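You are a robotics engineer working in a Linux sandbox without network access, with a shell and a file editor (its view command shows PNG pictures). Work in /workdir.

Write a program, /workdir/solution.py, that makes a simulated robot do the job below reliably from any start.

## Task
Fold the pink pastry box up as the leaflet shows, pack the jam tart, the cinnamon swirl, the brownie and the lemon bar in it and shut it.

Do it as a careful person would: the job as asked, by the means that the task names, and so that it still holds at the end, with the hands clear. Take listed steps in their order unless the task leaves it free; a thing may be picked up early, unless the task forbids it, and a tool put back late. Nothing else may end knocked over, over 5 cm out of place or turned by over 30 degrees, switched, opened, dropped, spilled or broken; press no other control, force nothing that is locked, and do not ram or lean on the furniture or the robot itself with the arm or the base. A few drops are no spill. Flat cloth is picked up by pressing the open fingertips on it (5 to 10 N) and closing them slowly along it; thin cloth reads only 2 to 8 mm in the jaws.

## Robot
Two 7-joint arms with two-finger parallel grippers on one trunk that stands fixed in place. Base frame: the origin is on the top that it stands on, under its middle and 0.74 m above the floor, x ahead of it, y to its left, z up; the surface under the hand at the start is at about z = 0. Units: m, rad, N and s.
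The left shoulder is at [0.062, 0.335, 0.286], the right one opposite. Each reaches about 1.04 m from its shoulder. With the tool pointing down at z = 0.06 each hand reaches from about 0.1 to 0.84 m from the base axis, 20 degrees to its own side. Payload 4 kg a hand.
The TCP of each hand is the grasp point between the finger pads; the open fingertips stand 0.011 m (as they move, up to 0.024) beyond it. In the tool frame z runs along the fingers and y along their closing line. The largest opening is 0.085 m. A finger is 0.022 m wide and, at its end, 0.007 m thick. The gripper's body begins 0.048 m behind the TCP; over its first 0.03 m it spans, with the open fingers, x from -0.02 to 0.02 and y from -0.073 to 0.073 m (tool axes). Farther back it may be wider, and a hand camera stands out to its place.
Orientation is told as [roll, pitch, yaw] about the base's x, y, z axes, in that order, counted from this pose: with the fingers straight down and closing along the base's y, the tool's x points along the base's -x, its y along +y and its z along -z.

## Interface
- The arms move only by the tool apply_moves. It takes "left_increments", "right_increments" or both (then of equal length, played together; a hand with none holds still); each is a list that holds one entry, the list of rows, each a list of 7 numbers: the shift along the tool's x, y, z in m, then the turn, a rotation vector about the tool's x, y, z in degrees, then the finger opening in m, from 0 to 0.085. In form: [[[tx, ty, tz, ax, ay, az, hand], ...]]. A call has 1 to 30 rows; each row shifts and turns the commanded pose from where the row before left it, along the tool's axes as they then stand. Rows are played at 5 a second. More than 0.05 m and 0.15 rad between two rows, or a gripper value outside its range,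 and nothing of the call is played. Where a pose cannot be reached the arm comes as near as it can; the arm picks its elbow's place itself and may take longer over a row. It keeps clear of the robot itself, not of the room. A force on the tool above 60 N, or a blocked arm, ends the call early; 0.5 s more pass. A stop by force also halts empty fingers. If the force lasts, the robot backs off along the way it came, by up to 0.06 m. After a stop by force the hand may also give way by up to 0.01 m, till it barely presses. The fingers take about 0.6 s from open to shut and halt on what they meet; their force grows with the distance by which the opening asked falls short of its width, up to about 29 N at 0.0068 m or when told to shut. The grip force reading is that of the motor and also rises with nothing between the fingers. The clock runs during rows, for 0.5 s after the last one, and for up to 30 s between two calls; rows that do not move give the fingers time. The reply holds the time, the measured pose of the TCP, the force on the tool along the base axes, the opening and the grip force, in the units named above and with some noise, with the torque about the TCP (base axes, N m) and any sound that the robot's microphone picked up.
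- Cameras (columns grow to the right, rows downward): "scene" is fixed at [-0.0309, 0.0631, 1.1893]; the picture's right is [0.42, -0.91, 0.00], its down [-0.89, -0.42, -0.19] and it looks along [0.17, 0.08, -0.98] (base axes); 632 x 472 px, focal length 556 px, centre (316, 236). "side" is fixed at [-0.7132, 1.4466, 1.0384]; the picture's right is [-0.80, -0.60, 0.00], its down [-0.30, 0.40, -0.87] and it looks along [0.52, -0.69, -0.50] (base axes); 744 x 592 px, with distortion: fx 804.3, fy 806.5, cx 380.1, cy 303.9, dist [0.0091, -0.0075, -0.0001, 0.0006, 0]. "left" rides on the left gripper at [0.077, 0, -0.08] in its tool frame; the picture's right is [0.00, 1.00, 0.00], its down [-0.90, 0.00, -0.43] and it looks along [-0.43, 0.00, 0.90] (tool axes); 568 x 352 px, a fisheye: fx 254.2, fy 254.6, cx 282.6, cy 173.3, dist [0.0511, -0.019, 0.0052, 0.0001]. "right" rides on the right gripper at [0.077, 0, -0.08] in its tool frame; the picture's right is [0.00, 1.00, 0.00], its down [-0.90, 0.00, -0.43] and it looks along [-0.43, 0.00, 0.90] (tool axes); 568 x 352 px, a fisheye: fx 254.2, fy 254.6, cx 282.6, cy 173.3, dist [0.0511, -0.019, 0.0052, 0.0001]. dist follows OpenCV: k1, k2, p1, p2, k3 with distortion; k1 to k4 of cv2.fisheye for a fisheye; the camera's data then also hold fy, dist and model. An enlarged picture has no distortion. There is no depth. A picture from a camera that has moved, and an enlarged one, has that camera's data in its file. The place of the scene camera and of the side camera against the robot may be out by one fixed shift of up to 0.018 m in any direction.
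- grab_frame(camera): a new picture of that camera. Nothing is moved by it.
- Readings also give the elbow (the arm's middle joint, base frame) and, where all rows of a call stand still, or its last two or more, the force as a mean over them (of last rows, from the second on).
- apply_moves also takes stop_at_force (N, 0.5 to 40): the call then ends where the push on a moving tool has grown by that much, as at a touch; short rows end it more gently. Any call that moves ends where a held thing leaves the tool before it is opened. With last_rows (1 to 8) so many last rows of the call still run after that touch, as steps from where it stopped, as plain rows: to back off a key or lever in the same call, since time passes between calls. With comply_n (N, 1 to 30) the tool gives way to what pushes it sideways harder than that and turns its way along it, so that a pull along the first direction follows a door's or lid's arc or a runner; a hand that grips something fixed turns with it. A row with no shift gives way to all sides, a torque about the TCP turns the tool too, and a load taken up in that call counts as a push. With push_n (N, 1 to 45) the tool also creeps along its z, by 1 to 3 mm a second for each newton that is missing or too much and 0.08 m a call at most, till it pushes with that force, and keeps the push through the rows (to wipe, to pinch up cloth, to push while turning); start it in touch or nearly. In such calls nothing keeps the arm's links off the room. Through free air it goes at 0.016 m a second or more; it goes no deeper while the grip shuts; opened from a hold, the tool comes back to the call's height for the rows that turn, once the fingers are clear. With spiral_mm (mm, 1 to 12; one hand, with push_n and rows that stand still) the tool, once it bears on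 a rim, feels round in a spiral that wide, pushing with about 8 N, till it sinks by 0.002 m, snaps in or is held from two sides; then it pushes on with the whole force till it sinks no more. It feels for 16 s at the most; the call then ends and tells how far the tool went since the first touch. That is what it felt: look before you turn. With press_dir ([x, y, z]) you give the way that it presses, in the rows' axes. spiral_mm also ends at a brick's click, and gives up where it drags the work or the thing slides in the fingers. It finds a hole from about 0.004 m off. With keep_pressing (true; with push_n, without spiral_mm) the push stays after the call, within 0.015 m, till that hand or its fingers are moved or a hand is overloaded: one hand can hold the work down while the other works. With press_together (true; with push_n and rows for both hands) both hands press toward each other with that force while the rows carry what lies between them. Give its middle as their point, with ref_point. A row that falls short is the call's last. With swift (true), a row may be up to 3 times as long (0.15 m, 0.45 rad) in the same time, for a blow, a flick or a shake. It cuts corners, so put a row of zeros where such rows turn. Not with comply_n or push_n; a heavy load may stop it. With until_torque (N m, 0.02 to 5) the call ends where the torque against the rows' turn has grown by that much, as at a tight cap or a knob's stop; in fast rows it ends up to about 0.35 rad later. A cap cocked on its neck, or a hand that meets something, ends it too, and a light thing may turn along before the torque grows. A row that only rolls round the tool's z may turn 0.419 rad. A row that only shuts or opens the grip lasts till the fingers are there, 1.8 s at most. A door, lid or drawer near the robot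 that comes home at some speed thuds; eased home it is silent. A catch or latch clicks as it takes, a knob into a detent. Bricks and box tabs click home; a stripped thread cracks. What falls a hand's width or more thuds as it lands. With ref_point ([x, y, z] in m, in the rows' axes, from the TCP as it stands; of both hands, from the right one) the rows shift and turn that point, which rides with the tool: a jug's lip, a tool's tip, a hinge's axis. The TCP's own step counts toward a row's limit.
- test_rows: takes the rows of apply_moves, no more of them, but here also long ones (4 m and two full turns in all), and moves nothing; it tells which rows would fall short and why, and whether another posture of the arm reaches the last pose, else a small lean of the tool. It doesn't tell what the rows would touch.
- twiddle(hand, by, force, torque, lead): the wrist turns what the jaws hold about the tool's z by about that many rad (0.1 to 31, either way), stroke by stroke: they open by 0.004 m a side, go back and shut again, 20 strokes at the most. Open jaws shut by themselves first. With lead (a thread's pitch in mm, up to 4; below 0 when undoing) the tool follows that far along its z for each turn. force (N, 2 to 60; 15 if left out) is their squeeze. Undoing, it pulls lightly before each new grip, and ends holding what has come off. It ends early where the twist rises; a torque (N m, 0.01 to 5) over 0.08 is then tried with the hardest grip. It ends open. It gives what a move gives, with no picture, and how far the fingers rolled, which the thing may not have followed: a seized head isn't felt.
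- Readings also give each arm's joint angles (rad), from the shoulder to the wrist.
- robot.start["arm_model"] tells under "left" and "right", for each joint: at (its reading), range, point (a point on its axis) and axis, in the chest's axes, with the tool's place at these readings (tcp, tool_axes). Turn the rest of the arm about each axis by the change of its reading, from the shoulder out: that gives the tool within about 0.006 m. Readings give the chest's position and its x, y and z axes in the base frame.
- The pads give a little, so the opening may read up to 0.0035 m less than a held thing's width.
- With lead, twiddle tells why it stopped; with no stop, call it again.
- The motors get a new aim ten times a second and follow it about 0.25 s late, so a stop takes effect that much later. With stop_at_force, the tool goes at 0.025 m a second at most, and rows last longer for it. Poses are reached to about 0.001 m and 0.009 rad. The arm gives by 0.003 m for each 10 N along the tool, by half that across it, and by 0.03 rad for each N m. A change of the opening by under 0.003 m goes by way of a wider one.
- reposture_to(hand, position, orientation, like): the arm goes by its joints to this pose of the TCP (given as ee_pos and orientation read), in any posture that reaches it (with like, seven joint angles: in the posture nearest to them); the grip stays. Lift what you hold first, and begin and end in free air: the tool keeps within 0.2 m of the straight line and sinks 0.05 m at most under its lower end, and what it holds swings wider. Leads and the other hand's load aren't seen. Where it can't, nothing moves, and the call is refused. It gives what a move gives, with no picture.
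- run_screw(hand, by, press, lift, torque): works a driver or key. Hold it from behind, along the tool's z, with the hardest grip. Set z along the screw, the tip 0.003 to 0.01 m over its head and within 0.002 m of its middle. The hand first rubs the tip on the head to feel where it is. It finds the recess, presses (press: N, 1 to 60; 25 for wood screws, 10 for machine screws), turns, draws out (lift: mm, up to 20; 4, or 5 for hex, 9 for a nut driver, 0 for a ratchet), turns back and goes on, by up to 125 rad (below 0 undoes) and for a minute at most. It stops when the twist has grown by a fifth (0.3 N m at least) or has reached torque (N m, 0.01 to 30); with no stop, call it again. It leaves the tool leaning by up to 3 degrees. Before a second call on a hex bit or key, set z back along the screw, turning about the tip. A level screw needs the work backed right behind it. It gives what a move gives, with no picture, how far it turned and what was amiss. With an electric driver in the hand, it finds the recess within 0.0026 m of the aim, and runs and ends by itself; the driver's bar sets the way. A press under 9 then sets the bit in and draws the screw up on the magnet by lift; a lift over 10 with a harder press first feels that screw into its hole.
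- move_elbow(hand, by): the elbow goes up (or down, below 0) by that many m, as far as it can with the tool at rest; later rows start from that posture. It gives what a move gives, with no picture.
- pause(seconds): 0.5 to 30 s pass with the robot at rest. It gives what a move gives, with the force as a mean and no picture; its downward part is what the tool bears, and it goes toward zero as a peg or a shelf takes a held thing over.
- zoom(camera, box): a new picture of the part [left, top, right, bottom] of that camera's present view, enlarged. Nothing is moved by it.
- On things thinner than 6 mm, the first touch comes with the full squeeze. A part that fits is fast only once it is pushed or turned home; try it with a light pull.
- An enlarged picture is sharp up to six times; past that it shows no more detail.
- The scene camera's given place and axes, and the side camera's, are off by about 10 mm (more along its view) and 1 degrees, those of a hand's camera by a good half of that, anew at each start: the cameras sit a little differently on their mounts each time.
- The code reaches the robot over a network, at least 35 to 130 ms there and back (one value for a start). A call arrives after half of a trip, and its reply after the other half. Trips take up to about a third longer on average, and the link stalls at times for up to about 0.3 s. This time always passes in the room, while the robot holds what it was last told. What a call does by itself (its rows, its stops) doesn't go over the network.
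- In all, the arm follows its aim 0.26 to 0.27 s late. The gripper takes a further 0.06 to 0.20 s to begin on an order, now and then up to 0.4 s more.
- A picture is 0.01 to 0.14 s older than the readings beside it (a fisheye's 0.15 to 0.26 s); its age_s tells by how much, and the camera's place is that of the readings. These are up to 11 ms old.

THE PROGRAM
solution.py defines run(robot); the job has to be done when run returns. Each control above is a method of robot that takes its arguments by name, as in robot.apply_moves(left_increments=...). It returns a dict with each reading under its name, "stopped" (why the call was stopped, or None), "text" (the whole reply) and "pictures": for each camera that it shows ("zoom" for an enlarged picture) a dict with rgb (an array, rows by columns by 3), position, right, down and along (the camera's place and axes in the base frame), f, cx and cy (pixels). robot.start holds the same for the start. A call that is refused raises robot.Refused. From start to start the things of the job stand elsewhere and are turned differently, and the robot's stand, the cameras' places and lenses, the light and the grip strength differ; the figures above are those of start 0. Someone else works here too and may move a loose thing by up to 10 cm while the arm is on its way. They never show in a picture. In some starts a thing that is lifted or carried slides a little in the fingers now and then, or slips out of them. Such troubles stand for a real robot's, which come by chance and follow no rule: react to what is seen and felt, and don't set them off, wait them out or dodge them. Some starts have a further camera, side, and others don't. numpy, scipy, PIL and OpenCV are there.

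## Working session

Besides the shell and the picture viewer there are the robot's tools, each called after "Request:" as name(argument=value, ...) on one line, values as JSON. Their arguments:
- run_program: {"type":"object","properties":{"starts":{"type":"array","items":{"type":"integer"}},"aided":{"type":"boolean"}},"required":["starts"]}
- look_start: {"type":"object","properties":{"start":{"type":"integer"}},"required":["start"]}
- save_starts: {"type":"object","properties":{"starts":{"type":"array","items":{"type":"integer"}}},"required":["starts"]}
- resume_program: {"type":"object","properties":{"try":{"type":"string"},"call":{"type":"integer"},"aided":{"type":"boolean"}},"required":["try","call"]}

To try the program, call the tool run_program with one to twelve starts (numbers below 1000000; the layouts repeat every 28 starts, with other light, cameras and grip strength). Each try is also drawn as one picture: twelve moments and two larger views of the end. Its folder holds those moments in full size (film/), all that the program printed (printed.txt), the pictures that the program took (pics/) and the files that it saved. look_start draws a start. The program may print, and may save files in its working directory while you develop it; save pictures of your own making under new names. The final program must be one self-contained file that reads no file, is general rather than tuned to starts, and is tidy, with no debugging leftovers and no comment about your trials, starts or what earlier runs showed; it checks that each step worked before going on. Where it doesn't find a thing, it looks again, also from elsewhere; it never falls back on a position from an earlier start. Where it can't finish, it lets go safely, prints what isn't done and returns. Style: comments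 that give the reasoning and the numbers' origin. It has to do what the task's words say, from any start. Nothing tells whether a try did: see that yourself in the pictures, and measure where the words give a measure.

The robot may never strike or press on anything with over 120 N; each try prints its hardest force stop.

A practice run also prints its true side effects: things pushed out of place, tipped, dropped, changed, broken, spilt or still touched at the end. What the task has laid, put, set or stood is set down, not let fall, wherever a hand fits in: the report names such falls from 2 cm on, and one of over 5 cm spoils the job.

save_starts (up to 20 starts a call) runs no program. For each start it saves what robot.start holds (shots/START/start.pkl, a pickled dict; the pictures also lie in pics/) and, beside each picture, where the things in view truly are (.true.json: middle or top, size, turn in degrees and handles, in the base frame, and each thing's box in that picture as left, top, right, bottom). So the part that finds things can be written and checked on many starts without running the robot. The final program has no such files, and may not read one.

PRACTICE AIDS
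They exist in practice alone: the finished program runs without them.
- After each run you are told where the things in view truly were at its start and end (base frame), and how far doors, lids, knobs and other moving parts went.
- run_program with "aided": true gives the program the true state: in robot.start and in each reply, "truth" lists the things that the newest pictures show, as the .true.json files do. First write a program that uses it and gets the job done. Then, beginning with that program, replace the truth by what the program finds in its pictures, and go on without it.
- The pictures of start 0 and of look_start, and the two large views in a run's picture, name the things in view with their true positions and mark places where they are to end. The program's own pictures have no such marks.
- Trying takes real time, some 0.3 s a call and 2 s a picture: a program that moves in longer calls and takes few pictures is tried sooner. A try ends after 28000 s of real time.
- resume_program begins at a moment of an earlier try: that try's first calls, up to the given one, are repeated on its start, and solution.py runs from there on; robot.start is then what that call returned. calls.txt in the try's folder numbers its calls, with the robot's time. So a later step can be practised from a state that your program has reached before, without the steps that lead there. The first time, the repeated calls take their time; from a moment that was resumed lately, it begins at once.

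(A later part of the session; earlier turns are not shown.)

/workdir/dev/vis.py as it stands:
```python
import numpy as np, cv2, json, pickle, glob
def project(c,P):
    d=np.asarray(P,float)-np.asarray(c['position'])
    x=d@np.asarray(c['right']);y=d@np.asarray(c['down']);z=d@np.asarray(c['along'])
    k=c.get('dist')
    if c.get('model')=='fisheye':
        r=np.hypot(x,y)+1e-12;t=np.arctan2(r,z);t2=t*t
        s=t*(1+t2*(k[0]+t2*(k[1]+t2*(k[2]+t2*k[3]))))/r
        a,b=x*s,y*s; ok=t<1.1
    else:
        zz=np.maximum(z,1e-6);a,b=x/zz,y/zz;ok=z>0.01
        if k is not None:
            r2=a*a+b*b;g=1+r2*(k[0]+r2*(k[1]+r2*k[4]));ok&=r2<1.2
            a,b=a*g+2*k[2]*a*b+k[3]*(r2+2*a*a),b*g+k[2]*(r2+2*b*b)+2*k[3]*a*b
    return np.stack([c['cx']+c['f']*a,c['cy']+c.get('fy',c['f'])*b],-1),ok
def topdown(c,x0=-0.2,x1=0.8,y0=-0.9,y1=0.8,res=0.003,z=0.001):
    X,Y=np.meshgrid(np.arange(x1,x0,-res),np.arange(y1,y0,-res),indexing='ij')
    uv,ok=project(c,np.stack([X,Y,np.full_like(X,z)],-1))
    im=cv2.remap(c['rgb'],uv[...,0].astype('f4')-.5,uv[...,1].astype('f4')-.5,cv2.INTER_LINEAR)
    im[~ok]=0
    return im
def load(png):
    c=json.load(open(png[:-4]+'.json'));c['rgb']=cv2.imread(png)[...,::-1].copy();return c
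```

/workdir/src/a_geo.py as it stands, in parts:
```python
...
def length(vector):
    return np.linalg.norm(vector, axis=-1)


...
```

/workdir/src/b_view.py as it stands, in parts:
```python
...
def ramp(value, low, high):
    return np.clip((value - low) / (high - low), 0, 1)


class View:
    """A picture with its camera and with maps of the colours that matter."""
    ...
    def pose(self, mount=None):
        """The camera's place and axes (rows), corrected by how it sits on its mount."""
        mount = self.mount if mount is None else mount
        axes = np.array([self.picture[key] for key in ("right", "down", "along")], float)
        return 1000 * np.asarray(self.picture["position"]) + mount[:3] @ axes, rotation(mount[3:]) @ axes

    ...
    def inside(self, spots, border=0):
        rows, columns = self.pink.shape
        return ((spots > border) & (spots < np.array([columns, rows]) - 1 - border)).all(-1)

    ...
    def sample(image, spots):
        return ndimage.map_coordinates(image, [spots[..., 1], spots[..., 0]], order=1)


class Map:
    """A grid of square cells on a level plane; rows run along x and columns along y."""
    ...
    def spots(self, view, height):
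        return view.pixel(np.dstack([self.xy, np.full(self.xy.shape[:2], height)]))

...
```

```bash
cd /workdir; ls runs/035_start15/pics; python3 - <<'E'
import sys;sys.path.insert(0,'dev')
from vis import *
fs=sorted(glob.glob('runs/035_start15/pics/*.png'))
ims=[]
for f in (fs[0],fs[-1]):
    c=load(f);ims.append(topdown(c,0.1,0.46,-0.33,0.05,0.0006)[...,::-1])
cv2.imwrite('/tmp/v.png',np.hstack(ims))
E
```

```text
000_left.json
000_left.png
000_right.json
000_right.png
000_scene.json
000_scene.png
000_side.json
000_side.png
002_right.json
002_right.png
004_left.json
004_left.png
014_left.json
014_left.png
021_left.json
021_left.png
029_left.json
029_left.png
036_left.json
036_left.png
```

View /tmp/v.png

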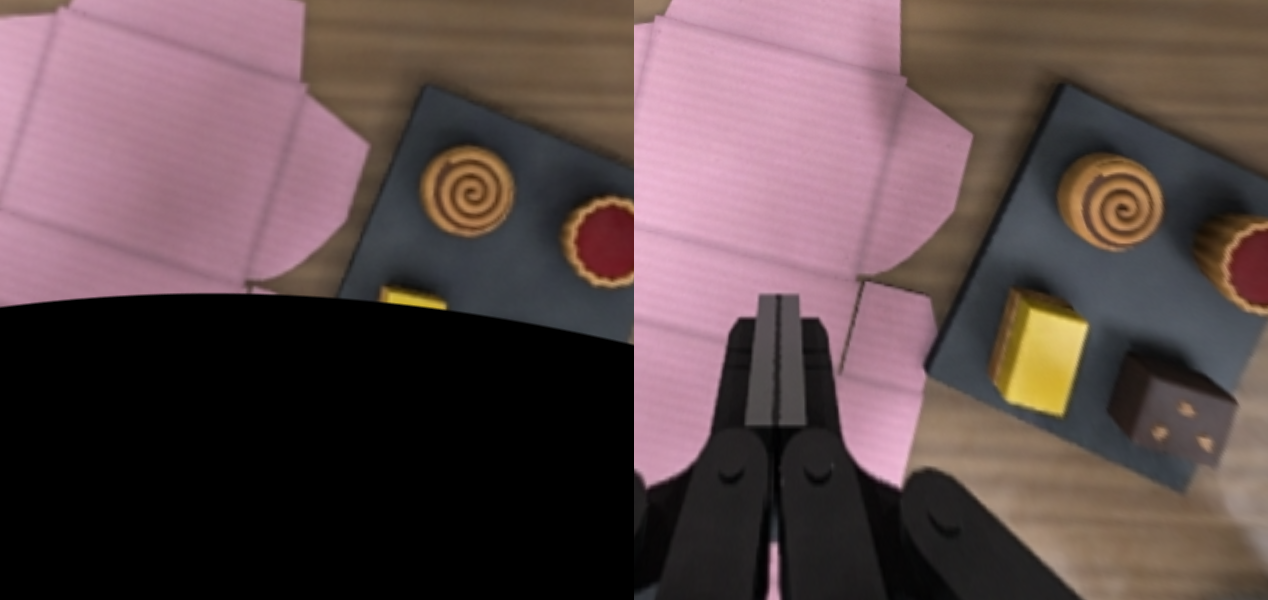

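```bash
cd /workdir
cat dev/e10.py dev/e11.py; grep -l "up \[" runs/*/log.txt | head; for r in 016 017 018 019 020; do echo "== $r"; cut -c1-150 runs/${r}_*/log.txt | sed "s/Ls=8[0-9] //; s/Rs=\(8[0-9]\|90\) //" | head -40; done
```

```text
def run(robot):
    r=Rig(robot);r.frame();L,R=r.L,r.R
    c=r.cams['side'];p=np.array([330.,-150,120]);d=p-np.array(c['position'])*1000;az=np.degrees(np.arctan2(d[1],d[0]))
    L.go(L.wind([350,450,330,-90,0,0,85]))
    r.o=np.r_[p[:2],0];r.B=np.eye(3);out=[]
    el=np.degrees(np.arctan2(-d[2],np.hypot(d[0],d[1])))
    for k,g in((90,0),(0,0),(0,85),(180,40)):
        q=R.wind([*p,az+k,*(unit(az)*el),g]);R.go(q);R.still(3);m=R.meas()
        z=r.shot('side',(*(unit(az)*50),210),220);out.append(m.tolist())
    json.dump(out,open('poses.json','w'))
def run(robot):
    r=Rig(robot);r.frame();L,R=r.L,r.R
    log(r.ang(),L.q,R.q)
    H,W=L,R
    r.play({H:H.route(r.Q((-20,-30,25),60))});H.sync();H.go(H.near(r.Q((-20,-30,8),60)));r.hold(H)
    T=lambda v,z,l=0:W.near(r.Q((0,v,z),-90,LE,lean=(0,l)))
    r.play({W:W.route(T(258,25))});W.sync();W.go(T(258,5))
    r.lift_edge(W,90,127,stages=(0,8,20,35));W.sync()
    for p in [(205,85),(180,100),(150,105,5),(120,95,10),(95,65,15),(75,42,15),(68,36,15)]:
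        W.go(T(*p),step=8);r.say(W,f'{p}',LE)
    r.take(robot.pause(seconds=8));r.shot('side',(0,50,70),200)
    W.go(T(100,60,15),T(150,70,15),T(200,80,10),T(240,90),step=15);r.say(W,'rel',LE)
    r.up(H,W,z=200);park(r,L)
    r.shot('side',(0,50,70),200);r.shot('scene',(0,50,70),200);r.say(R,'end')
runs/013_start4/log.txt
runs/014_start4/log.txt
runs/017_start4/log.txt
runs/018_start4/log.txt
runs/024_start4/log.txt
runs/027_start4/log.txt
runs/028_start4/log.txt
runs/029_start4/log.txt
runs/031_start4/log.txt
== 016
frame [293.  30.   0.] -89.0
Ls=72 Rfe=-9 Rbe=-9 [290.1 150.7 130.3 271.2  -0.3   0.4   0. ] [309.9 -24.9 123.5  91.3  -0.1  -0.1   0. ]
fold [87.5] [-55.2   0.   25.7] F [-2.2 -0.1  0.6] Ls=138 Rfe=-9 Rbe=-9
rel [109.5] [-110.2    0.6   27.9] F [-0.5 -0.6 -0.4] Ls=79 Rfe=-9 Rbe=-9
ear [129.6] [ 50.8 -88.2   7.5] F [ 4.7 -7.6  6.8] Ls=79 Rs=95 Rfe=52 F=-5 T=3 Rbe=-9 BOX[-1.  2.  2.] -1 t1
ear [131.8] [ 45.4 -53.2   5.4] F [-0.2 -2.8  0.1] Ls=79 Rfe=113 Rbe=-9 BOX[-0.9  3.   0. ] -1 t0
ear [134.0] [ 58.7 -34.1   5.4] F [ 0.7 -0.2  0. ] Ls=79 Rfe=144 Rbe=-9 BOX[-0.9  3.   0. ] -1 t0
dwell [144.5] [ 58.7 -34.3   5.4] F [-0.2 -0.3  0. ] Ls=79 Rfe=144 Rbe=-9 BOX[0.1 3.  0. ] -1 t0
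rel [147.7] [ 52.  -87.7   5.3] F [-0.4  0.7 -0.2] Ls=79 Rfe=85 Rbe=-9 BOX[0.1 3.  0. ] -1 t0
ear [176.6] [-49.3 -88.    9.4] F [-5.4 -5.1  6.5] Ls=92 Lfe=54 Rfe=85 Rbe=-9 BOX[-0.9  3.   0. ] -1 t0
ear [178.7] [-43.8 -54.8   7.4] F [ 0.6 -0.4  1.2] Lfe=105 Rfe=85 Rbe=-9 BOX[-0.9  3.   0. ] -1 t0
ear [180.9] [-62.2 -33.4   6.7] F [0.3 0.1 0.4] Ls=75 Lfe=145 Rfe=85 Rbe=-9 BOX[-0.9  3.   0. ] -1 t0
dwell [191.4] [-62.3 -33.5   6.7] F [ 0.2 -0.2  0.2] Ls=75 Lfe=144 Rfe=85 Rbe=-9 BOX[-0.9  3.   0. ] -1 t0
rel [194.6] [-49.4 -90.3   8.2] F [-0.1  1.   0.4] Ls=75 Lfe=86 Rfe=85 Rbe=-9 BOX[-0.9  3.   0. ] -1 t0
== 017
frame [296.  31.   0.] -89.0
Ls=77 Lfe=87 Rfe=85 Rbe=-9 [240.8 230.1 174.4 271.2   0.5   0.    0. ] [ 343.6 -169.1  166.4   91.1    0.2    0.3    0. ]
   TXT right hand out of reach, approached as far as the arm can: row 8 (row 8: the arm would meet the robot's body; short by 0.013 m and 0.0 rad)
edge [224.9] [   1.9 -165.9   16.6] F [-1.  -0.5  0.6] Ls=77 Lfe=87 Rfe=85 Rbe=-9
  arc [228.4] [   1.  -138.8   31.3] F [ 0.7 -0.4  0.5] Ls=77 Lfe=87 Rfe=85 Rbe=-9
  arc [231.4] [   1.8 -107.9   37.7] F [ 0.7 -0.1  0.4] Ls=77 Lfe=87 Rfe=85 Rbe=-8
  arc [234.4] [  1.5 -76.5  33.5] F [0.4 0.1 0.1] Ls=77 Lfe=87 Rfe=85 Rbe=-8
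   TXT right hand out of reach, approached as far as the arm can: row 3 (row 3: the arm would meet the robot's body; short by 0.008 m and 0.0 rad)
rel [237.7] [  -1.  -186.2   11.6] F [-0.1  0.  -0.3] Ls=77 Rfe=85 Rbe=-8
up [238.8] [   1.1 -169.6    6.6] F [ 0.1 -0.9  0. ] Ls=77 Lfe=87 Rfe=85 Rbe=-8
up [240.2] [   0.7 -154.5   31.9] F [ 0.8 -0.3  0.6] Ls=77 Lfe=87 Rfe=85 Rbe=-8
up [241.6] [   1.2 -133.9   53. ] F [0.5 0.6 0.5] Ls=77 Lfe=87 Rfe=85 Rbe=-8
up [242.9] [   0.9 -109.5   66.5] F [-0.2  0.  -0.3] Ls=77 Lfe=87 Rfe=85 Rbe=-8
up [244.3] [  0.7 -85.4  75. ] F [ 0.1 -0.1 -1. ] Ls=77 Lfe=87 Rfe=85 Rbe=-8
up [245.7] [  0.3 -60.4  78.2] F [-0.1  0.2 -0.4] Ls=77 Lfe=87 Rfe=85 Rbe=-8
up [246.6] [  0.9 -44.5  75.1] F [-0.3  0.5  0.2] Ls=77 Lfe=87 Rfe=85 Rbe=-8
rel [259.3] [   0.6 -126.    78.5] F [-0.1 -0.8 -0.3] Ls=77 Lfe=87 Rfe=85 Rbe=-8
== 018
frame [296.  31.   0.] -89.0
Ls=77 Lfe=87 Rfe=85 Rbe=-9 [240.8 230.1 174.4 271.2   0.5   0.    0. ] [ 343.6 -169.1  166.4   91.1    0.2    0.3    0. ]
grip [219.8] [-81.3   0.3  40. ] F [0.3 0.1 0.1] Ls=90 Lfe=87 Rfe=85 Rbe=-9
0.0021
moved [221.6] [-156.3   47.    40.2] F [-0.9  1.   0.2] Ls=90 Lfe=87 Rfe=85 BOX[-78.6  24.4   0. ] -16 t0
frame [319. 110.   0.] -105.0
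edge [246.0] [  -0.7 -176.5    0.1] F [ 0.2 -0.  -0.5] Rfe=85 Rbe=-9 BOX[0.4 2.2 0. ] 0 t0
  arc [249.5] [  -0.7 -174.    14.5] F [-0.4 -4.3  0.6] Lfe=86 Rfe=85 F=4 T=5 I=4 Rbe=-8 BOX[0.2 3.2 0. ] 0 t0
  arc [252.5] [  -0.6 -166.9   33.1] F [-0.5 -5.   1.6] Lfe=86 Rfe=85 F=4 T=15 I=14 Rbe=-8 BOX[0.2 3.2 0. ] 0 t0
  arc [255.5] [  -1.  -148.8   43.8] F [ 0.4 -3.1  2. ] Lfe=86 Rfe=85 T=42 I=17 Rbe=-8 BOX[0.2 3.2 0. ] 0 t0
rel [257.8] [   0.4 -185.6    6.5] F [ 0.5  0.8 -0.7] Lfe=86 Rfe=85 T=17 I=4 Rbe=-8 BOX[0.2 3.2 0. ] 0 t0
up [259.0] [   0.1 -171.6    7. ] F [ 0.1 -3.6  0.3] Lfe=86 Rfe=85 T=17 I=4 Rbe=-8 BOX[0.2 3.2 0. ] 0 t0
up [260.3] [   0.4 -154.1   32.3] F [-0.5 -2.3  1.9] Lfe=86 Rfe=85 T=38 I=14 Rbe=-8 BOX[0.2 3.2 0. ] 0 t0
up [261.7] [   1.9 -134.8   52.9] F [ 0.6 -2.5  0.5] Lfe=86 Rfe=85 F=13 T=44 I=16 Rbe=-8 BOX[0.2 3.2 0. ] 0 t0
up [263.1] [   0.5 -110.4   67.6] F [ 0.2 -2.1  0.6] Lfe=86 Rfe=85 F=26 T=53 I=16 Rbe=-8 BOX[0.2 3.2 0. ] 0 t0
up [264.4] [  0.2 -84.6  75.9] F [ 1.3 -1.8  1.5] Lfe=86 Rfe=85 F=43 T=62 I=15 Rbe=-8 BOX[0.2 3.2 0. ] 0 t0
up [265.8] [ -0.3 -60.   79.4] F [ 0.8 -0.3  0.9] Lfe=86 Rfe=85 F=61 T=61 I=14 Rbe=-8 BOX[0.2 3.2 0. ] 0 t0
up [266.7] [ -0.  -44.7  76.6] F [-0.6 -0.2  1.6] Lfe=86 Rfe=86 F=73 T=62 I=14 Rbe=-8 BOX[0.2 3.2 0. ] 0 t0
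rel [279.4] [   0.7 -125.3   79.7] F [-0.3 -1.   0. ] Lfe=86 Rfe=85 F=40 T=35 I=5 Rbe=-8 BOX[0.2 3.2 0. ] 0 t0
== 019
frame [321. 108.   0.] -105.0
Lfe=86 Rfe=85 F=38 T=36 I=5 Rbe=-8 [372.8  93.5  27.1 165.   11.2  -3.1   0. ] [186.6 144.5 130.6 344.9  -0.3  -0.3   0. ]
(-92, -152, 76) [294.9] [  -0.5 -121.8   73.9] F [0.2 0.3 0.2] Lfe=86 Rfe=85 F=62 T=46 I=7 Rbe=-8
0.0599 0.1
(-52, -112, 77) [297.1] [ -0.2 -82.   74.2] F [ 0.3 -0.5  0. ] Lfe=94 Rfe=92 F=87 T=49 I=7 Rbe=-8
0.0599 0.0
(-36, -100, 68) [299.0] [ -0.6 -67.7  66. ] F [ 0.3 -1.2  2.5] Lfe=102 Rfe=99 F=91 T=58 I=14 Rbe=-8
0.0645 0.0
(-34, -98, 52) [300.2] [ -0.5 -64.7  51.5] F [-0.4  0.3  5.8] Lfe=100 Rfe=97 F=91 T=63 I=35 Rbe=-8
0.0654 1.7
(-34, -98, 44) [301.1] [ -0.8 -64.8  43.4] F [0.2 0.6 2. ] Lfe=93 Rfe=93 F=90 T=77 I=37 Rbe=-8
0.0654 0.3
(-34, -70, 44) [302.3] [  0.  -50.7  41.4] F [-0.9  0.4  0.8] Lfe=90 Rfe=90 F=89 T=85 I=31 Rbe=-8
0.0364 0.4
(-36, -69, 28) [303.5] [ -0.5 -51.5  26.4] F [-0.9 -0.1  2.6] Ls=90 Lfe=90 Rfe=90 F=90 T=100 I=36 Rbe=-8
0.0327 0.7
(-42, -69, 16) [305.3] [ -0.  -55.   13.4] F [-0.1 -0.4  2. ] Ls=90 Lfe=90 Rfe=90 F=90 T=101 I=52 Rbe=-8
0.0265 1.5
(-54, -69, 14) [306.2] [  0.  -58.9  13.2] F [ 0.9 -0.1  4.4] Ls=90 Lfe=90 Rfe=90 F=90 T=99 I=64 Rbe=-8
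0.0188 11.3
(-60, -68, 14) [307.5] [ -0.  -61.7  13.6] F [ 1.9 -0.1  6.4] Lfe=90 Rfe=90 F=89 T=82 I=88 Rbe=-8
0.0134 17.2
(-64, -64, 14) [308.8] [ -0.3 -64.8  13.9] F [ 1.6 -2.6  6.3] Lfe=90 Rfe=90 F=90 T=74 I=107 Rbe=-8
0.0064 18.8
open [311.0] [ -0.3 -64.7  14. ] F [ 0.1 -0.3 -0.2] Lfe=90 Rfe=90 F=90 T=79 I=100 Rbe=-8
end [315.6] [201.3   1.1 149.3] F [-0.   0.5  0.7] Rfe=90 T=80 Rbe=-8
== 020
frame [321. 108.   0.] -105.0
Rfe=90 T=81 Rbe=-8 [477.  220.1 173.2 165.3   0.1  -0.2   0. ] [270.3 -86.9 173.4  75.2   0.   -0.3   0. ] ['stopped', 'text', 'clock', 'l
   SOUND heard click, click
top [325.0] [ -1.3 -64.8  56.1] F [-0.4 -0.6  0.5] Lfe=90 Rfe=90 F=90 T=89 I=91 Rbe=-8
top [326.6] [ -1.4 -64.6  55.6] F [ 4.4 -0.2 13.3] Lfe=90 Rfe=90 F=90 T=89 I=91 Rbe=-8
top [327.5] [ -2.1 -62.9  98.7] F [ 0.4 -0.2 -0.5] Lfe=90 Rfe=90 F=90 T=89 I=91
grip [339.0] [ -0.4 -65.3  44.9] F [ 0.  -0.2  0. ] Lfe=90 Rfe=90 F=90 T=89 I=91 Rbe=-8
0.0066
frame [241.  70.   0.] -95.0
ear [357.1] [48.5 86.2 26.4] F [ 0.  -0.3  0.6] Lfe=90 Rfe=90 F=90 T=89 I=91 Rbe=58
ear [359.2] [44.5 53.5 25.8] F [0.3 0.9 0.2] Lfe=90 Rfe=90 F=90 T=89 I=91 Rbe=108
ear [361.4] [60.3 37.6 26.3] F [ 2.4 10.6  0.1] Lfe=90 Rfe=90 F=90 T=89 I=91 Rbe=141 BOX[ 1.2 -1.9  0. ] 0 t0
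dwell [371.9] [60.2 37.3 26.4] F [ 2.4  9.7 -0.5] Lfe=90 Rfe=90 F=90 T=89 I=91 Rbe=141 BOX[ 0.2 -2.   0. ] 0 t0
rel [375.1] [49.4 87.6 25.1] F [-0.1 -0.  -0.7] Lfe=90 Rfe=90 F=90 T=89 I=91 Rbe=84 BOX[ 0.2 -2.   0. ] 0 t0
   TXT stops so far: 1, the hardest at 80 N
   TXT stopped in row 21 (left hand): the force on the tool passed its limit at 80 N (the readings are from after the stop) (hand on the other arm); t
   TXT stops so far: 1, the hardest at 80 N
   TXT stops so far: 1, the hardest at 80 N
   TXT stops so far: 2, the hardest at 80 N
   TXT stopped in row 16 (right hand): the force on the tool passed its limit at 60 N (the readings are from after the stop) (hand on the other arm); 
   TXT left hand out of reach, approached as far as the arm can: row 6 (row 6: the arm would meet the other arm; short by 0.005 m and 0.07 rad)
   TXT stops so far: 3, the hardest at 80 N
   TXT stopped in row 7 (right hand): the force on the tool passed its limit at 60 N (the readings are from after the stop); the commanded pose is now
```

```bash
cd /workdir; sed -n '/^def run/,$p' runs/020_*/solution.py | head -14; for r in 026 030 031; do echo "== $r"; cut -c1-170 runs/${r}_*/log.txt | sed "s/Ls=\(8[0-9]\|90\) //; s/Rs=\(8[0-9]\|90\) //; s/Lfe=90 //; s/Rfe=90 //; s/F=90 T=89 I=91 //; s/Lbe=[0-9]* //;s/Rbe=[0-9]* //" | head -36; done; python3 - <<'E'
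import pickle,numpy as np
s=pickle.load(open('shots/0/start.pkl','rb'));print(s.keys());m=s['arm_model'];print(m['left'])
E
```

```text
def run(robot):
    r=Rig(robot);r.frame();L,R=r.L,r.R
    log(r.ang(),L.q,R.q,list(r.r))
    r.play({R:R.route(r.Q((0,-64,62),90))});R.by([0,0,-12],step=2,stop_at_force=3);r.say(R,'top')
    R.still(5,push=[0,0,-15]);r.say(R,'top');r.up(R);r.say(R,'top')
    carry2(r,R,240,70,-95,face=180)
    r.play({R:R.route(r.Q((130,100,110),180)),L:L.route(r.Q((-35,-25,8),45))});r.hold(L)
    ear(r,1,1,R,148,10,z=25,lean=0);r.up(L)
    r.play({L:L.route(r.Q((-130,100,110),0)),R:R.route(r.Q((35,-25,8),135))});r.hold(R)
    ear(r,-1,1,L,148,10,z=25,lean=0);r.up(R)
    flap(r,L,R,(77.6,200),0,45.4,(-55,200),150)
    flap(r,R,L,(-77.6,200),180,45.4,(52,150),150)
    flap(r,L,R,(0,248),90,46,(0,135),165,hlean=14)
    r.play({R:R.route(r.Q((200,150,150),180)),L:L.route(r.Q((-150,200,200),-90))})
== 026
frame [243.  69.   0.] -95.0
T=89 B=15 Rw=90 Fl=40 [437.  106.6 125.9 265.1  -0.1   0.4   0. ] [431.6 -57.1 128.7  85.2   0.1  -0.1   0. ]
frame [243.  69.   0.] -95.0
false stop [-129.8  201.3    3. ] [-0.6  0.   1. ] 
false stop [-130.6  201.4    1.2] [-0.7 -0.5  1.5] 
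edge [597.2] [-125.1  201.4    1.4] F [-0.8  0.3 -0.5] I=91 B=14 Rw=90 Fl=40 BOX[-0.2  2.  16. ] 0 t14
  arc [600.6] [-123.6  201.4   12.3] F [-4.1 -0.3 -1.3] I=91 B=14 Lw=15 Rw=90 Fl=40 BOX[-0.2  2.  16. ] 0 t14
  arc [603.2] [-116.7  201.6   27.7] F [-5.  -1.2  1.4] I=91 B=14 Lw=35 Rw=90 Fl=40 BOX[-0.2  2.  16. ] 0 t14
  arc [605.7] [-104.5  201.7   39.5] F [-3.2 -0.7  3.3] I=91 B=14 Lw=56 Rw=90 Fl=40 BOX[-0.2  2.  16. ] 0 t14
rel [607.9] [-129.8  200.8    5.5] F [ 0.2  0.4 -0.1] I=91 B=14 Lw=24 Rw=90 Fl=40 BOX[-0.2  2.  16. ] 0 t14
fold [611.3] [-50.3 200.1  17. ] F [-1.2  0.3  1.5] I=91 B=14 Lw=152 Rw=90 Fl=40 BOX[-0.2  2.  16. ] 0 t14
rel [619.4] [-97.9 200.8  32.9] F [-1.   0.4 -0.6] I=91 B=14 Lw=88 Rw=90 Fl=40 BOX[-0.3  3.  16. ] 0 t14
frame [243.  70.   0.] -95.0
fold [647.8] [ -0.4 216.3   6.2] F [-0.7 -0.1  4. ] I=91 B=13 Lw=88 Rw=90 Fl=172 BOX[ 0.8  2.1 15. ] 0 t13
rel [658.0] [  0.5 269.6  33.7] F [ 0.4 -0.2 -0.7] I=91 B=13 Lw=88 Rw=90 Fl=103 BOX[ 0.8  2.1 15. ] 0 t13
flap [659.1] [ -0.2 280.7 108.4] F [-0.4  0.7  0.5] T=89 B=14 Lw=88 Rw=90 Fl=103
frame [243.  69.   0.] -95.0
in [669.1] [ -1.5 243.9   8.2] F [-0.4  1.9  0.3] Lw=88 Rw=90 Fl=103
16 10 [670.7] [ -1.1 232.3  39.9] F [-1.7  3.   1.8] Lw=88 Rw=90 Fl=103
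20 18 [672.3] [ -1.9 216.2  69.3] F [-0.5  0.5  0.5] Lid=2 Lw=88 Rw=90 Fl=103
28 24 [674.0] [ -1.7 191.8 100.7] F [0.2 0.4 0. ] Lid=3 Lw=88 Rw=90 Fl=103
40 28 [675.8] [ -1.6 154.4 129.5] F [-0.   0.4  1.2] Lid=5 Lw=88 Rw=90 Fl=103
55 28 [677.6] [ -2.3 110.9 145.9] F [-0.4  0.7 -1.1] Lid=7 Lw=88 Rw=90 Fl=103
70 22 [679.1] [ -2.7  73.9 142.5] F [-0.4  1.   0.2] B=83 Lid=7 Lw=88 Rw=90 Fl=103
82 15 [680.7] [ -2.9  54.  131.4] F [ 2.1 13.3 10.5] B=90 Lid=9 Lw=88 Rw=90 Fl=99
end [682.7] [-2.3 62.8 80.1] F [0.6 3.5 2.2] B=90 Lid=7 Lw=88 Fl=104 BOX[ 0.2 -2.   0. ] 0 t0
rel [692.3] [ -2.6 217.7 104. ] F [-0.3  0.4  0.5] B=41 Lw=88 Fl=104
end [705.6] [362.3 119.6 307. ] F [-0.5  0.3  0. ] T=89 B=41 Lw=88 Rw=90 Fl=104
== 030
frame [243.  69.   0.] -95.0
T=89 B=14 Lw=89 Rw=90 Fl=68 [377.2  59.4 124.   -4.8 -14.    1.4   0. ] [521.4  45.9 132.9 175.    0.4  -0.3   0. ]
brownie 0.0401 11.4
[-44.2 -10.9  11. ] -15.0 0
lemon bar 0.0329 8.1
[ 17.6 -17.5  11. ] 165.0 0
cinnamon swirl 0.0496 9.2
[-24.1  34.   11. ] 94.0 0
jam tart 0.0504 6.2
[32.7 28.  11. ] -3.0 0
frame [242.  70.   0.] -95.0
grip [735.0] [ -0.4 -64.8  44.6] F [ 0.2 -0.1  0.1] B=14
0.0065
frame [270.  18.   0.] -130.0
SHUT 741.7
H [753.1] [ -1.  -62.4  56.2] F [ 2.6  0.8 11.2] B=14
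   TXT left hand out of reach, approached as far as the arm can: row 7 (row 7: the arm would meet the other arm; short by 0.013 m and 0.017 rad)
   TXT left hand out of reach, approached as far as the arm can: row 2 (row 2: the arm would meet the other arm; short by 0.035 m and 0.035 rad)
   TXT left hand out of reach, approached as far as the arm can: row 1 (row 1: the arm would meet the other arm; short by 0.005 m and 0.0 rad)
in [758.8] [-38.  212.9 139.3] F [ 0.3  0.4 -0.1] Lw=89 Fl=68
   TXT left hand out of reach, approached as far as the arm can: row 1 (row 1: the arm would meet the other arm; short by 0.008 m and 0.017 rad)
16 4 [759.6] [-37.9 212.8 139.3] F [ 0.5  0.4 -0.6] Lw=89 Fl=68
   TXT left hand out of reach, approached as far as the arm can: row 1 (row 1: the arm would meet the other arm; short by 0.008 m and 0.017 rad)
24 6 [760.4] [-38.  212.9 139.2] F [-0.3 -0.1  0.2] Lw=89 Fl=68
   TXT left hand out of reach, approached as far as the arm can: row 1 (row 1: the arm would meet the other arm; short by 0.008 m and 0.017 rad)
35 8 [761.1] [-38.  212.9 139.2] F [-0.5  0.1  0.5] Lw=89 Fl=68
   TXT left hand out of reach, approached as far as the arm can: row 3 (row 3: the arm would meet the other arm; short by 0.008 m and 0.017 rad)
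48 10 [762.3] [-31.1 202.8 135.7] F [0.5 0.7 0.2] Lw=89 Rw=89 Fl=68
   TXT left hand out of reach, approached as far as the arm can: row 1 (row 1: the arm would meet the other arm; short by 0.008 m and 0.017 rad)
62 10 [763.1] [-31.  203.  136.1] F [-0.5  0.3  0.6] Lw=89 Rw=89 Fl=68
   TXT left hand out of reach, approached as far as the arm can: row 2 (row 2: the arm would meet the other arm; short by 0.008 m and 0.0 rad)
76 10 [764.0] [-29.2 194.7 137.3] F [-0.5 -0.9  0.3] Lw=89 Rw=89 Fl=68
   TXT left hand out of reach, approached as far as the arm can: row 1 (row 1: the arm would meet the other arm; short by 0.008 m and 0.0 rad)
88 10 [764.8] [-29.4 194.7 136.9] F [-0.8 -0.3 -0.4] Lw=89 Rw=89 Fl=68
== 031
frame [270.  18.   0.] -130.0
F=90 T=89 B=14 Lw=89 Rw=89 [221.3  59.7 131.  229.9   0.2   0.2  40.3] [ 399.8 -520.9  249.    89.8    0.4   -0.     0. ]
H [751.7] [  0.2 -61.3  56.3] F [ 0.1 -1.4 11.2] F=90 T=89 B=14 Lw=89 Rw=89
in [758.9] [ -0.2 244.2  12.3] F [-1.1 -0.   0.5] F=90 T=89 Lw=89 Rw=89 Fl=68
16 4 [760.1] [ -1.1 230.7  23.3] F [0.1 4.5 2. ] F=90 T=89 B=18 Lw=89 Rw=89 Fl=81
24 6 [761.8] [ -1.1 217.1  55.4] F [ 1.3  0.5 -0.3] F=90 T=89 B=28 Lw=89 Rw=89 Fl=68
35 8 [763.6] [ -0.8 197.   92.9] F [-0.4  0.  -0.3] F=90 T=89 B=40 Lid=2 Lw=89 Rw=89 Fl=68
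48 10 [765.4] [ -0.4 163.8 126.5] F [-0.4 -0.   0. ] F=90 T=89 B=53 Lid=4 Lw=89 Rw=89 Fl=68
62 10 [767.1] [ -1.5 124.6 145.5] F [0.1 0.6 0.2] F=90 T=89 B=65 Lid=6 Lw=89 Rw=89 Fl=68
76 10 [768.9] [ -0.8  80.8 151. ] F [0.2 0.1 0.4] F=90 T=89 B=81 Lid=7 Lw=89 Rw=89 Fl=68
88 10 [770.6] [ -1.4  42.3 144.4] F [0.4 1.  0.1] F=90 T=89 B=90 Lid=16 Lw=89 Rw=89 Fl=68
15 [771.5] [ -0.6  44.  143.5] F [-1.1  1.9 -0.1] F=90 T=89 B=90 Lid=15 Lw=89 Rw=89 Fl=68
30 [774.1] [ -1.3  22.1 133.9] F [-0.8  0.9  0. ] F=90 T=89 B=90 Lid=30 Lw=89 Rw=89 Fl=68
38 [775.6] [ -1.3  11.7 127.8] F [-0.5  0.6 -0.2] F=90 T=89 B=90 Lid=38 Lw=89 Rw=89 Fl=68
   TXT left hand out of reach, approached as far as the arm can: row 3 (row 3: joint 4, 7 at its end (1 is at the shoulder); short by 0.015 m and 0.0 rad)
H off [777.0] [ -1.2  11.6 127.8] F [ 0.  -0.4  0.2] F=90 T=89 B=90 Lid=38 Lw=89 Rw=89 Fl=68
45 [778.2] [ -1.8   3.8 120.8] F [-0.4  0.6  0.2] F=90 T=89 B=90 Lid=44 Lw=89 Rw=89 Fl=68
52 [780.1] [ -1.    1.  109.4] F [-0.4 -0.1  0.6] F=90 T=89 B=90 Lid=50 Lw=89 Rw=89 Fl=68
58 [781.7] [-1.1  8.7 93.7] F [ 0.7 -0.2  1.1] F=90 T=89 B=90 Lid=56 Lw=89 Rw=89 Fl=68
62 [783.5] [-0.9 24.1 79.8] F [0.3 1.3 0.8] F=90 T=89 B=90 Lid=60 Lw=89 Rw=89 Fl=68
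push [784.6] [  0.7 -86.3  66.2] F [-0.3 -0.5  0. ] F=90 T=89 B=90 Lid=60 Lw=89 Rw=89 Fl=68
push [786.0] [  0.1 -74.8  62.5] F [0.1 0.5 0.9] F=90 T=89 B=90 Lid=59 Lw=89 Rw=89 Fl=70
push [787.4] [  0.2 -65.7  59.9] F [-1.2 -1.5  0.5] F=90 T=89 B=90 Lid=58 Lw=89 Rw=89 Fl=84
push [788.5] [ -0.6 -57.5  58. ] F [-0.1 -0.8  0.2] F=90 T=89 B=90 Lid=58 Lw=89 Rw=89 Fl=98
66 [789.5] [-1.5 22.7 78.1] F [-0.4  1.6  2.9] F=90 T=89 B=90 Lid=62 Lw=89 Rw=89 Fl=103
70 [790.4] [-1.3 20.9 74.8] F [-0.4  2.5  1.9] F=90 T=89 B=90 Lid=66 Lw=89 Rw=89 Fl=107
74 [791.4] [-1.3 19.2 71.5] F [0.6 0.7 2.2] F=90 T=89 B=90 Lid=71 Lw=89 Rw=89 Fl=106
78 [792.4] [-1.7 18.7 68.1] F [-0.3  0.   2.1] F=90 T=89 B=90 Lid=75 Lw=89 Rw=89 Fl=106
82 [793.4] [-1.7 18.2 66.3] F [0.5 0.8 6.9] F=90 T=89 B=90 Lid=78 Lw=89 Rw=89 Fl=107
   TXT left hand out of reach, approached as far as the arm can: row 3 (row 3: joint 4, 7 at its end (1 is at the shoulder); short by 0.018 m and 0.0 rad)
H off [795.0] [-1.1 17.4 64.1] F [-1.2  0.4  1.3] F=90 T=89 B=90 Lid=83 Lw=89 Rw=89 Fl=96
shut [797.8] [-1.1  6.6 59.2] F [-0.1 -0.5  1.9] F=90 T=89 B=90 Lid=92 Lw=89 Rw=89 Fl=88
up [803.5] [ -3.   18.8 136.4] F [ 0.5 -0.6  0.2] F=90 T=89 B=88 Lid=92 Lw=89 Rw=89 Fl=87
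up [812.0] [ -2.9  19.1 135.7] F [-0.  -0.1 -0. ] F=90 T=89 B=88 Lid=92 Lw=89 Rw=89 Fl=87
dict_keys(['stopped', 'text', 'clock', 'left_ee_pos', 'left_orientation', 'left_force', 'left_ft_torque', 'left_gripper_width', 'left_gripper_force', 'left_joint angles', 'left_elbow', 'right_ee_pos', 'right_orientation', 'right_force', 'right_ft_torque', 'right_gripper_width', 'right_gripper_force', 'right_joint angles', 'right_elbow', 'chest position', 'chest axes', 'pictures', 'arm_model'])
{'at': [0.36704, 0.64647, -0.35203, 0.98995, 0.20944, 1.53554, 2.48221], 'range': [[-3.05433, 3.05433], [-2.19911, 2.19911], [-3.05433, 3.05433], [0.03491, 2.53073], [-3.05433, 3.05433], [-2.04204, 2.04204], [-3.05433, 3.05433]], 'point': [[0.06, 0.33, -0.1283], [0.0619, 0.335, 0.0], [0.1825, 0.2955, 0.168], [0.297, 0.2451, 0.3372], [0.4578, 0.1124, 0.3313], [0.5414, 0.0474, 0.3276], [0.5414, 0.0473, 0.1601]], 'axis': [[0.0, 0.0, -1.0], [0.3589, 0.9334, 0.0], [0.5623, -0.2162, 0.7982], [0.5937, 0.7774, -0.2077], [0.7898, -0.6124, -0.0348], [0.6128, 0.7902, 0.0001], [0.0004, -0.0002, -1.0]], 'slides': [False, False, False, False, False, False, False], 'tcp': [0.5414, 0.0472, 0.0181], 'tool_axes': [[-1.0, 0.0003, -0.0004], [0.0003, 1.0, -0.0002], [0.0004, -0.0002, -1.0]]}
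```

```bash
cd /workdir; python3 - <<'E'
import json,glob,numpy as np
for s in range(28):
    th={}
    for f in glob.glob(f'/workdir/shots/{s}/pics/*.true.json')+glob.glob(f'/workdir/shots/{s+28}/pics/*.true.json'):
        for t in json.load(open(f))['things']: th[t['name']]=t
    o=[]
    for n in('brownie','lemon bar','cinnamon swirl','jam tart'):
        if n in th:
            c=np.array(th[n]['centre'][:2])*1000
            dr=np.hypot(*(c-[60,-333]));dl=np.hypot(*(c-[60,333]))
            if dr<300 and (dl>690 or c[0]<150): o.append((n[:5],c.astype(int).tolist(),int(dr),int(dl)))
    if o: print(s,o)
E
cat > /tmp/t2.py <<'E'
import pickle,sys,time
exec(open('src/a_geo.py').read()+open('src/b_view.py').read())
rows=[]
for s in (0,1,2,3):
    out,th=pickle.load(open(f'runs/033_start{s}/data.pkl','rb'))
    c=np.array(th['serving slate']['centre'][:2])*1000
    M=Map(c-130,c+130,1);best=None
    for o in out:
        v=View(o[3]);sp=M.spots(v,20);sc=v.inside(sp).mean()*3-(v.sample(v.light,sp)<-1.3).mean()-length(v.pose()[0][:2]-c)/1000
        if best is None or sc>best[0]: best=(sc,v,sp)
    _,v,sp=best
    rgb=np.dstack([v.sample(v.picture['rgb'][...,k].astype('f4'),sp) for k in (2,1,0)])
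    g=lambda a,lo,hi:cv2.applyColorMap((255*ramp(v.sample(a,sp),lo,hi)).astype('u1'),cv2.COLORMAP_JET)
    rows.append(np.hstack([rgb.astype('u1'),g(v.red,-.3,.9),g(v.blue,-1.2,.4),g(v.light,-1.5,.9),g(v.wood,0,1)]))
    for n in('brownie','lemon bar','cinnamon swirl','jam tart','serving slate'):
        P=np.array(th[n]['centre'])*1000;G=Map(P[:2]-10,P[:2]+10,1);q=G.spots(v,26)
        print(s,n,[np.round(np.percentile(v.sample(a,q),[10,50,90]),2).tolist() for a in(v.red,v.blue,v.light)])
cv2.imwrite('/tmp/v.png',np.vstack(rows))
E
python3 /tmp/t2.py
```

```text
1 [('cinna', [180, -555], 252, 896)]
2 [('jam t', [162, -609], 294, 947)]
5 [('lemon', [324, -376], 267, 756), ('cinna', [233, -387], 181, 740)]
9 [('brown', [127, -137], 207, 474), ('lemon', [136, -55], 288, 395)]
10 [('brown', [82, -201], 133, 534), ('lemon', [83, -118], 216, 451)]
12 [('jam t', [278, -342], 218, 709)]
13 [('brown', [261, -330], 201, 692)]
14 [('brown', [141, -199], 156, 538)]
16 [('cinna', [184, -574], 271, 915), ('jam t', [226, -501], 236, 850)]
17 [('lemon', [337, -329], 277, 717)]
18 [('lemon', [117, -207], 138, 543), ('cinna', [97, -118], 218, 452)]
20 [('lemon', [122, -124], 218, 461)]
21 [('cinna', [120, -551], 226, 886), ('jam t', [191, -505], 216, 848)]
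23 [('lemon', [132, -126], 219, 464)]
24 [('lemon', [104, -559], 230, 893), ('cinna', [186, -516], 222, 858)]
25 [('brown', [235, -500], 241, 851), ('jam t', [171, -569], 260, 908)]
27 [('brown', [6, -193], 150, 528), ('lemon', [15, -111], 226, 446), ('cinna', [106, -125], 213, 460), ('jam t', [99, -208], 130, 542)]
0 brownie [[0.2, 0.24, 0.28], [-0.29, -0.17, -0.12], [-0.59, -0.55, -0.19]]
0 lemon bar [[0.14, 0.15, 0.17], [-1.11, -1.07, -1.02], [0.29, 0.34, 0.37]]
0 cinnamon swirl [[0.31, 0.36, 0.45], [-0.73, -0.52, -0.45], [-0.35, -0.04, 0.24]]
0 jam tart [[0.05, 0.3, 0.6], [-0.3, -0.01, 0.0], [-0.24, 0.2, 0.77]]
0 serving slate [[-0.04, -0.03, -0.02], [-0.04, -0.03, -0.02], [-0.34, -0.31, -0.29]]
1 brownie [[0.27, 0.29, 0.31], [-0.32, -0.23, -0.17], [-0.51, -0.47, -0.01]]
1 lemon bar [[0.19, 0.2, 0.21], [-1.27, -1.23, -1.2], [0.2, 0.21, 0.22]]
1 cinnamon swirl [[0.35, 0.38, 0.41], [-0.63, -0.57, -0.52], [-0.12, 0.02, 0.12]]
1 jam tart [[1.15, 1.21, 1.27], [0.04, 0.1, 0.12], [-0.7, -0.61, -0.57]]
1 serving slate [[-0.05, -0.04, -0.03], [-0.03, -0.02, -0.01], [-0.48, -0.46, -0.43]]
2 brownie [[0.26, 0.29, 0.33], [-0.32, -0.21, -0.15], [-0.42, -0.4, 0.02]]
2 lemon bar [[0.2, 0.21, 0.21], [-1.35, -1.32, -1.16], [0.27, 0.29, 0.34]]
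2 cinnamon swirl [[0.35, 0.39, 0.43], [-0.66, -0.57, -0.49], [-0.16, -0.01, 0.16]]
2 jam tart [[1.07, 1.11, 1.22], [0.02, 0.06, 0.09], [-0.7, -0.62, -0.58]]
2 serving slate [[-0.04, -0.03, -0.02], [-0.04, -0.03, -0.01], [-0.46, -0.41, -0.4]]
3 brownie [[0.24, 0.26, 0.29], [-0.33, -0.19, -0.16], [-0.54, -0.5, -0.16]]
3 lemon bar [[0.15, 0.18, 0.2], [-1.2, -1.16, -0.84], [0.27, 0.3, 0.34]]
3 cinnamon swirl [[0.36, 0.38, 0.41], [-0.62, -0.56, -0.46], [-0.12, 0.01, 0.11]]
3 jam tart [[0.89, 0.99, 1.05], [-0.08, -0.03, -0.01], [-0.74, -0.68, -0.62]]
3 serving slate [[-0.03, -0.01, -0.0], [-0.05, -0.04, -0.02], [-0.36, -0.34, -0.32]]
```

View /tmp/v.png

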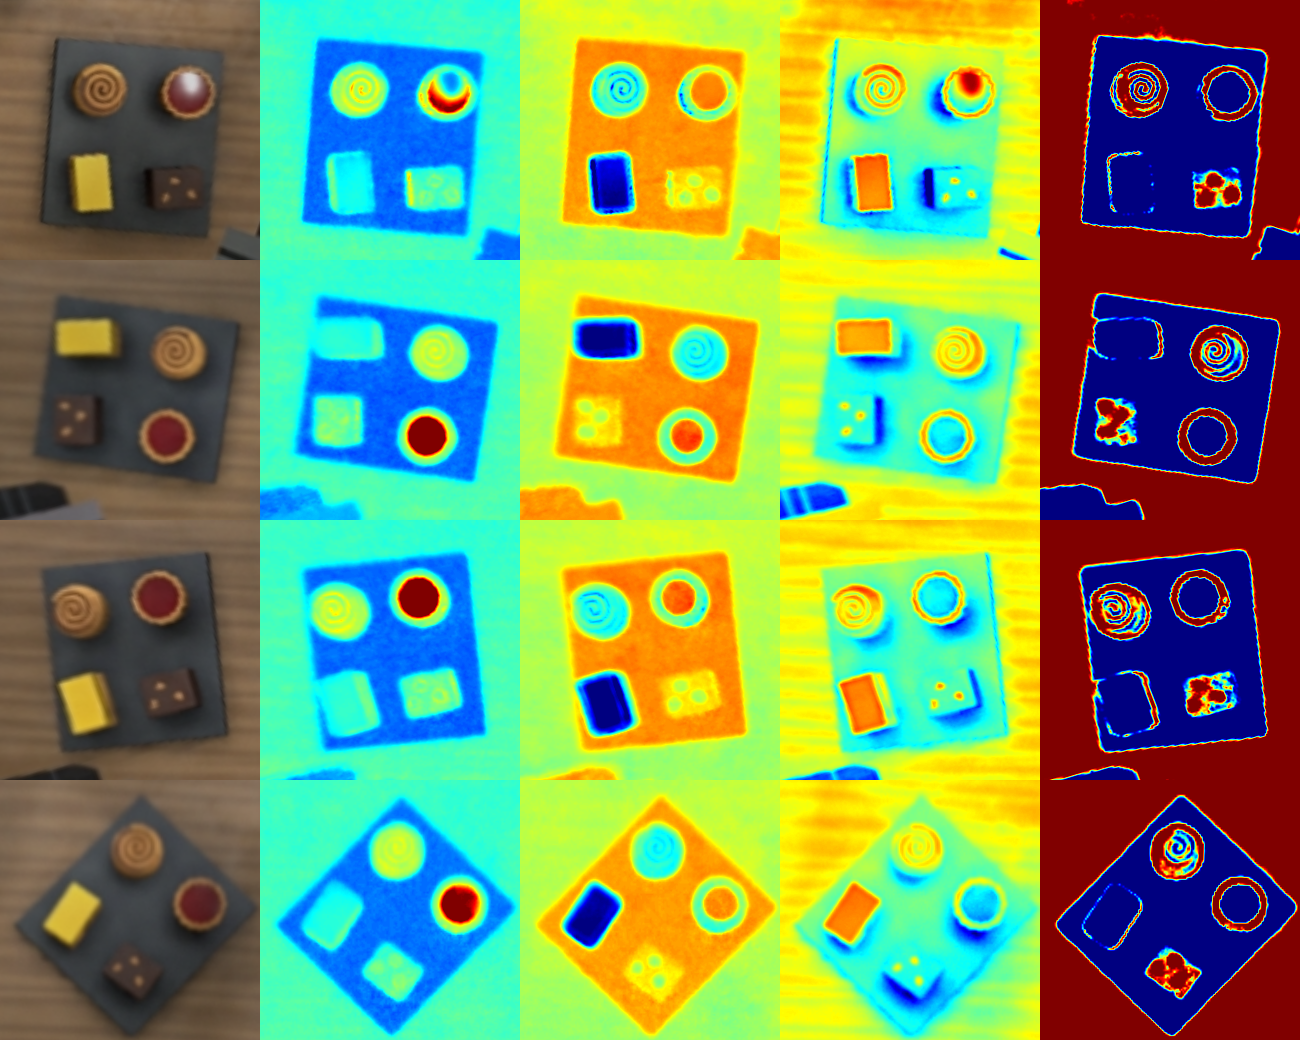

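```bash
cd /workdir; cat dev/layout2.py; cat > /tmp/t3.py <<'E'
import numpy as np
def depth(g): return 24-57*(1-np.sqrt(1-(max(g/2-5,0)/57)**2))*0.93
# finger points in tool frame (x, y, height above tip)
def finger(g):
    P=[]
    for s in(-1,1):
        for x in(-1,1):
            for y,h,w in[(0,0,11),(6.5,0,11),(13,7,11),(13,38,11),(31,38,13.5),(31,53,13.5)]:
                P.append((x*w,s*(g/2+y),h))
    return np.array(P)
for n,w,(u,v,a) in(('brownie',40,(-43,-12,75)),('lemon bar',34,(15,-15,75)),('cinnamon swirl',50,(-25,34,10)),('jam tart',51,(34,29,133))):
    o=[]
    for l in(-14,-7,0,7,14):
        F=finger(w+5);t=np.radians(l)
        x=F[:,0]*np.cos(t)+F[:,2]*np.sin(t);z=10.5-F[:,0]*np.sin(t)+F[:,2]*np.cos(t)
        c=np.array([np.cos(np.radians(a)),np.sin(np.radians(a))]);f=np.array([-c[1],c[0]])
        p=np.array([u,v])+x[:,None]*f+F[:,1:2]*c;k=z<58
        o.append(round(min(80-abs(p[k,0]).max(),p[k,1].min()+61,62-p[k,1].max()),1))
    print(n,o)
E
python3 /tmp/t3.py
```

```text
import numpy as np, itertools
from scipy.optimize import minimize
rng=np.random.default_rng(0)
# shapes as (centre, angle, half a (closing dir), half b, radius)
items={'tart':(0,0,25.5),'swirl':(0,0,25),'brownie':(20,25,0),'lemon':(17,27,0)}
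D=np.stack([np.cos(np.linspace(0,2*np.pi,72,endpoint=False)),np.sin(np.linspace(0,2*np.pi,72,endpoint=False))],1)
def sup(s,d):
    c,a,ha,hb,r=s;e=np.array([np.cos(a),np.sin(a)]);f=np.array([-e[1],e[0]])
    return d@c+ha*abs(d@e)+hb*abs(d@f)+r
def gap(s,t):
    d=np.vstack([D]+[k*np.array([[np.cos(x[1]),np.sin(x[1])],[-np.sin(x[1]),np.cos(x[1])]]) for x in(s,t) for k in(1,-1)])
    return np.max(-sup(t,-d)-sup(s,d))
W=np.array([[1,0],[-1,0],[0,1],[0,-1.]])
def cons(x,order,out):
    S=[];g=[]
    for i,n in enumerate(order):
        c=x[3*i:3*i+2]*30;a=x[3*i+2];ha,hb,r=items[n];s=(c,a,ha,hb,r);w=ha+r
        g+=list(np.array([77,77,64,43])-sup(s,W))
        F=(c,a,w+2.5+out,12,0);g+=list(np.array([80,80,90,61])-sup(F,W));g+=[gap(F,(np.array([k*54,66.]),0,30,2,0)) for k in(1,-1)]
        for t in S: g+=[gap(s,t),gap((c,a,w+2.5+13,7,0),t),gap((c,a,w+2.5+6.5,11,0),t)]
        S.append(s)
    return np.array(g)

for out in(20,25):
  best=[]
  for order,P in ((('lemon','brownie','tart','swirl'),[[-44,-14,90],[15,-15,90],[-30,35,0],[30,35,-30]]),(('lemon','brownie','swirl','tart'),[[-44,-14,90],[15,-15,90],[-30,35,0],[30,35,-30]]),
     (('brownie','lemon','swirl','tart'),[[-46,-14,90],[15,-15,90],[-30,35,0],[30,35,-30]]),(('lemon','swirl','brownie','tart'),[[-44,-14,90],[-30,35,0],[15,-15,90],[30,35,-30]])):
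    for k in range(4):
        x=np.r_[((np.array(P)+rng.normal(0,[3,3,10],(4,3))*(k>0))/[30,30,57.3]).ravel(),0]
        r=minimize(lambda x:-x[-1],x,constraints={'type':'ineq','fun':lambda x:cons(x,order,out)-x[-1]},method='SLSQP',options={'maxiter':50})
        best.append((cons(r.x,order,out).min(),order,r.x))
  best.sort(key=lambda b:-b[0])
  for m,o,x in best[:4]: print(out,round(m,1),[(n,round(x[3*i]*30),round(x[3*i+1]*30),round(np.degrees(x[3*i+2])%180)) for i,n in enumerate(o)])
brownie [np.float64(-8.4), np.float64(-7.3), np.float64(-6.2), np.float64(-4.9), np.float64(-3.7)]
lemon bar [np.float64(-8.5), np.float64(-7.4), np.float64(-6.3), np.float64(-5.0), np.float64(-3.8)]
cinnamon swirl [np.float64(-3.3), np.float64(-4.1), np.float64(-5.0), np.float64(-5.7), np.float64(-6.5)]
jam tart [np.float64(-25.4), np.float64(-22.4), np.float64(-19.4), np.float64(-16.1), np.float64(-12.8)]
```

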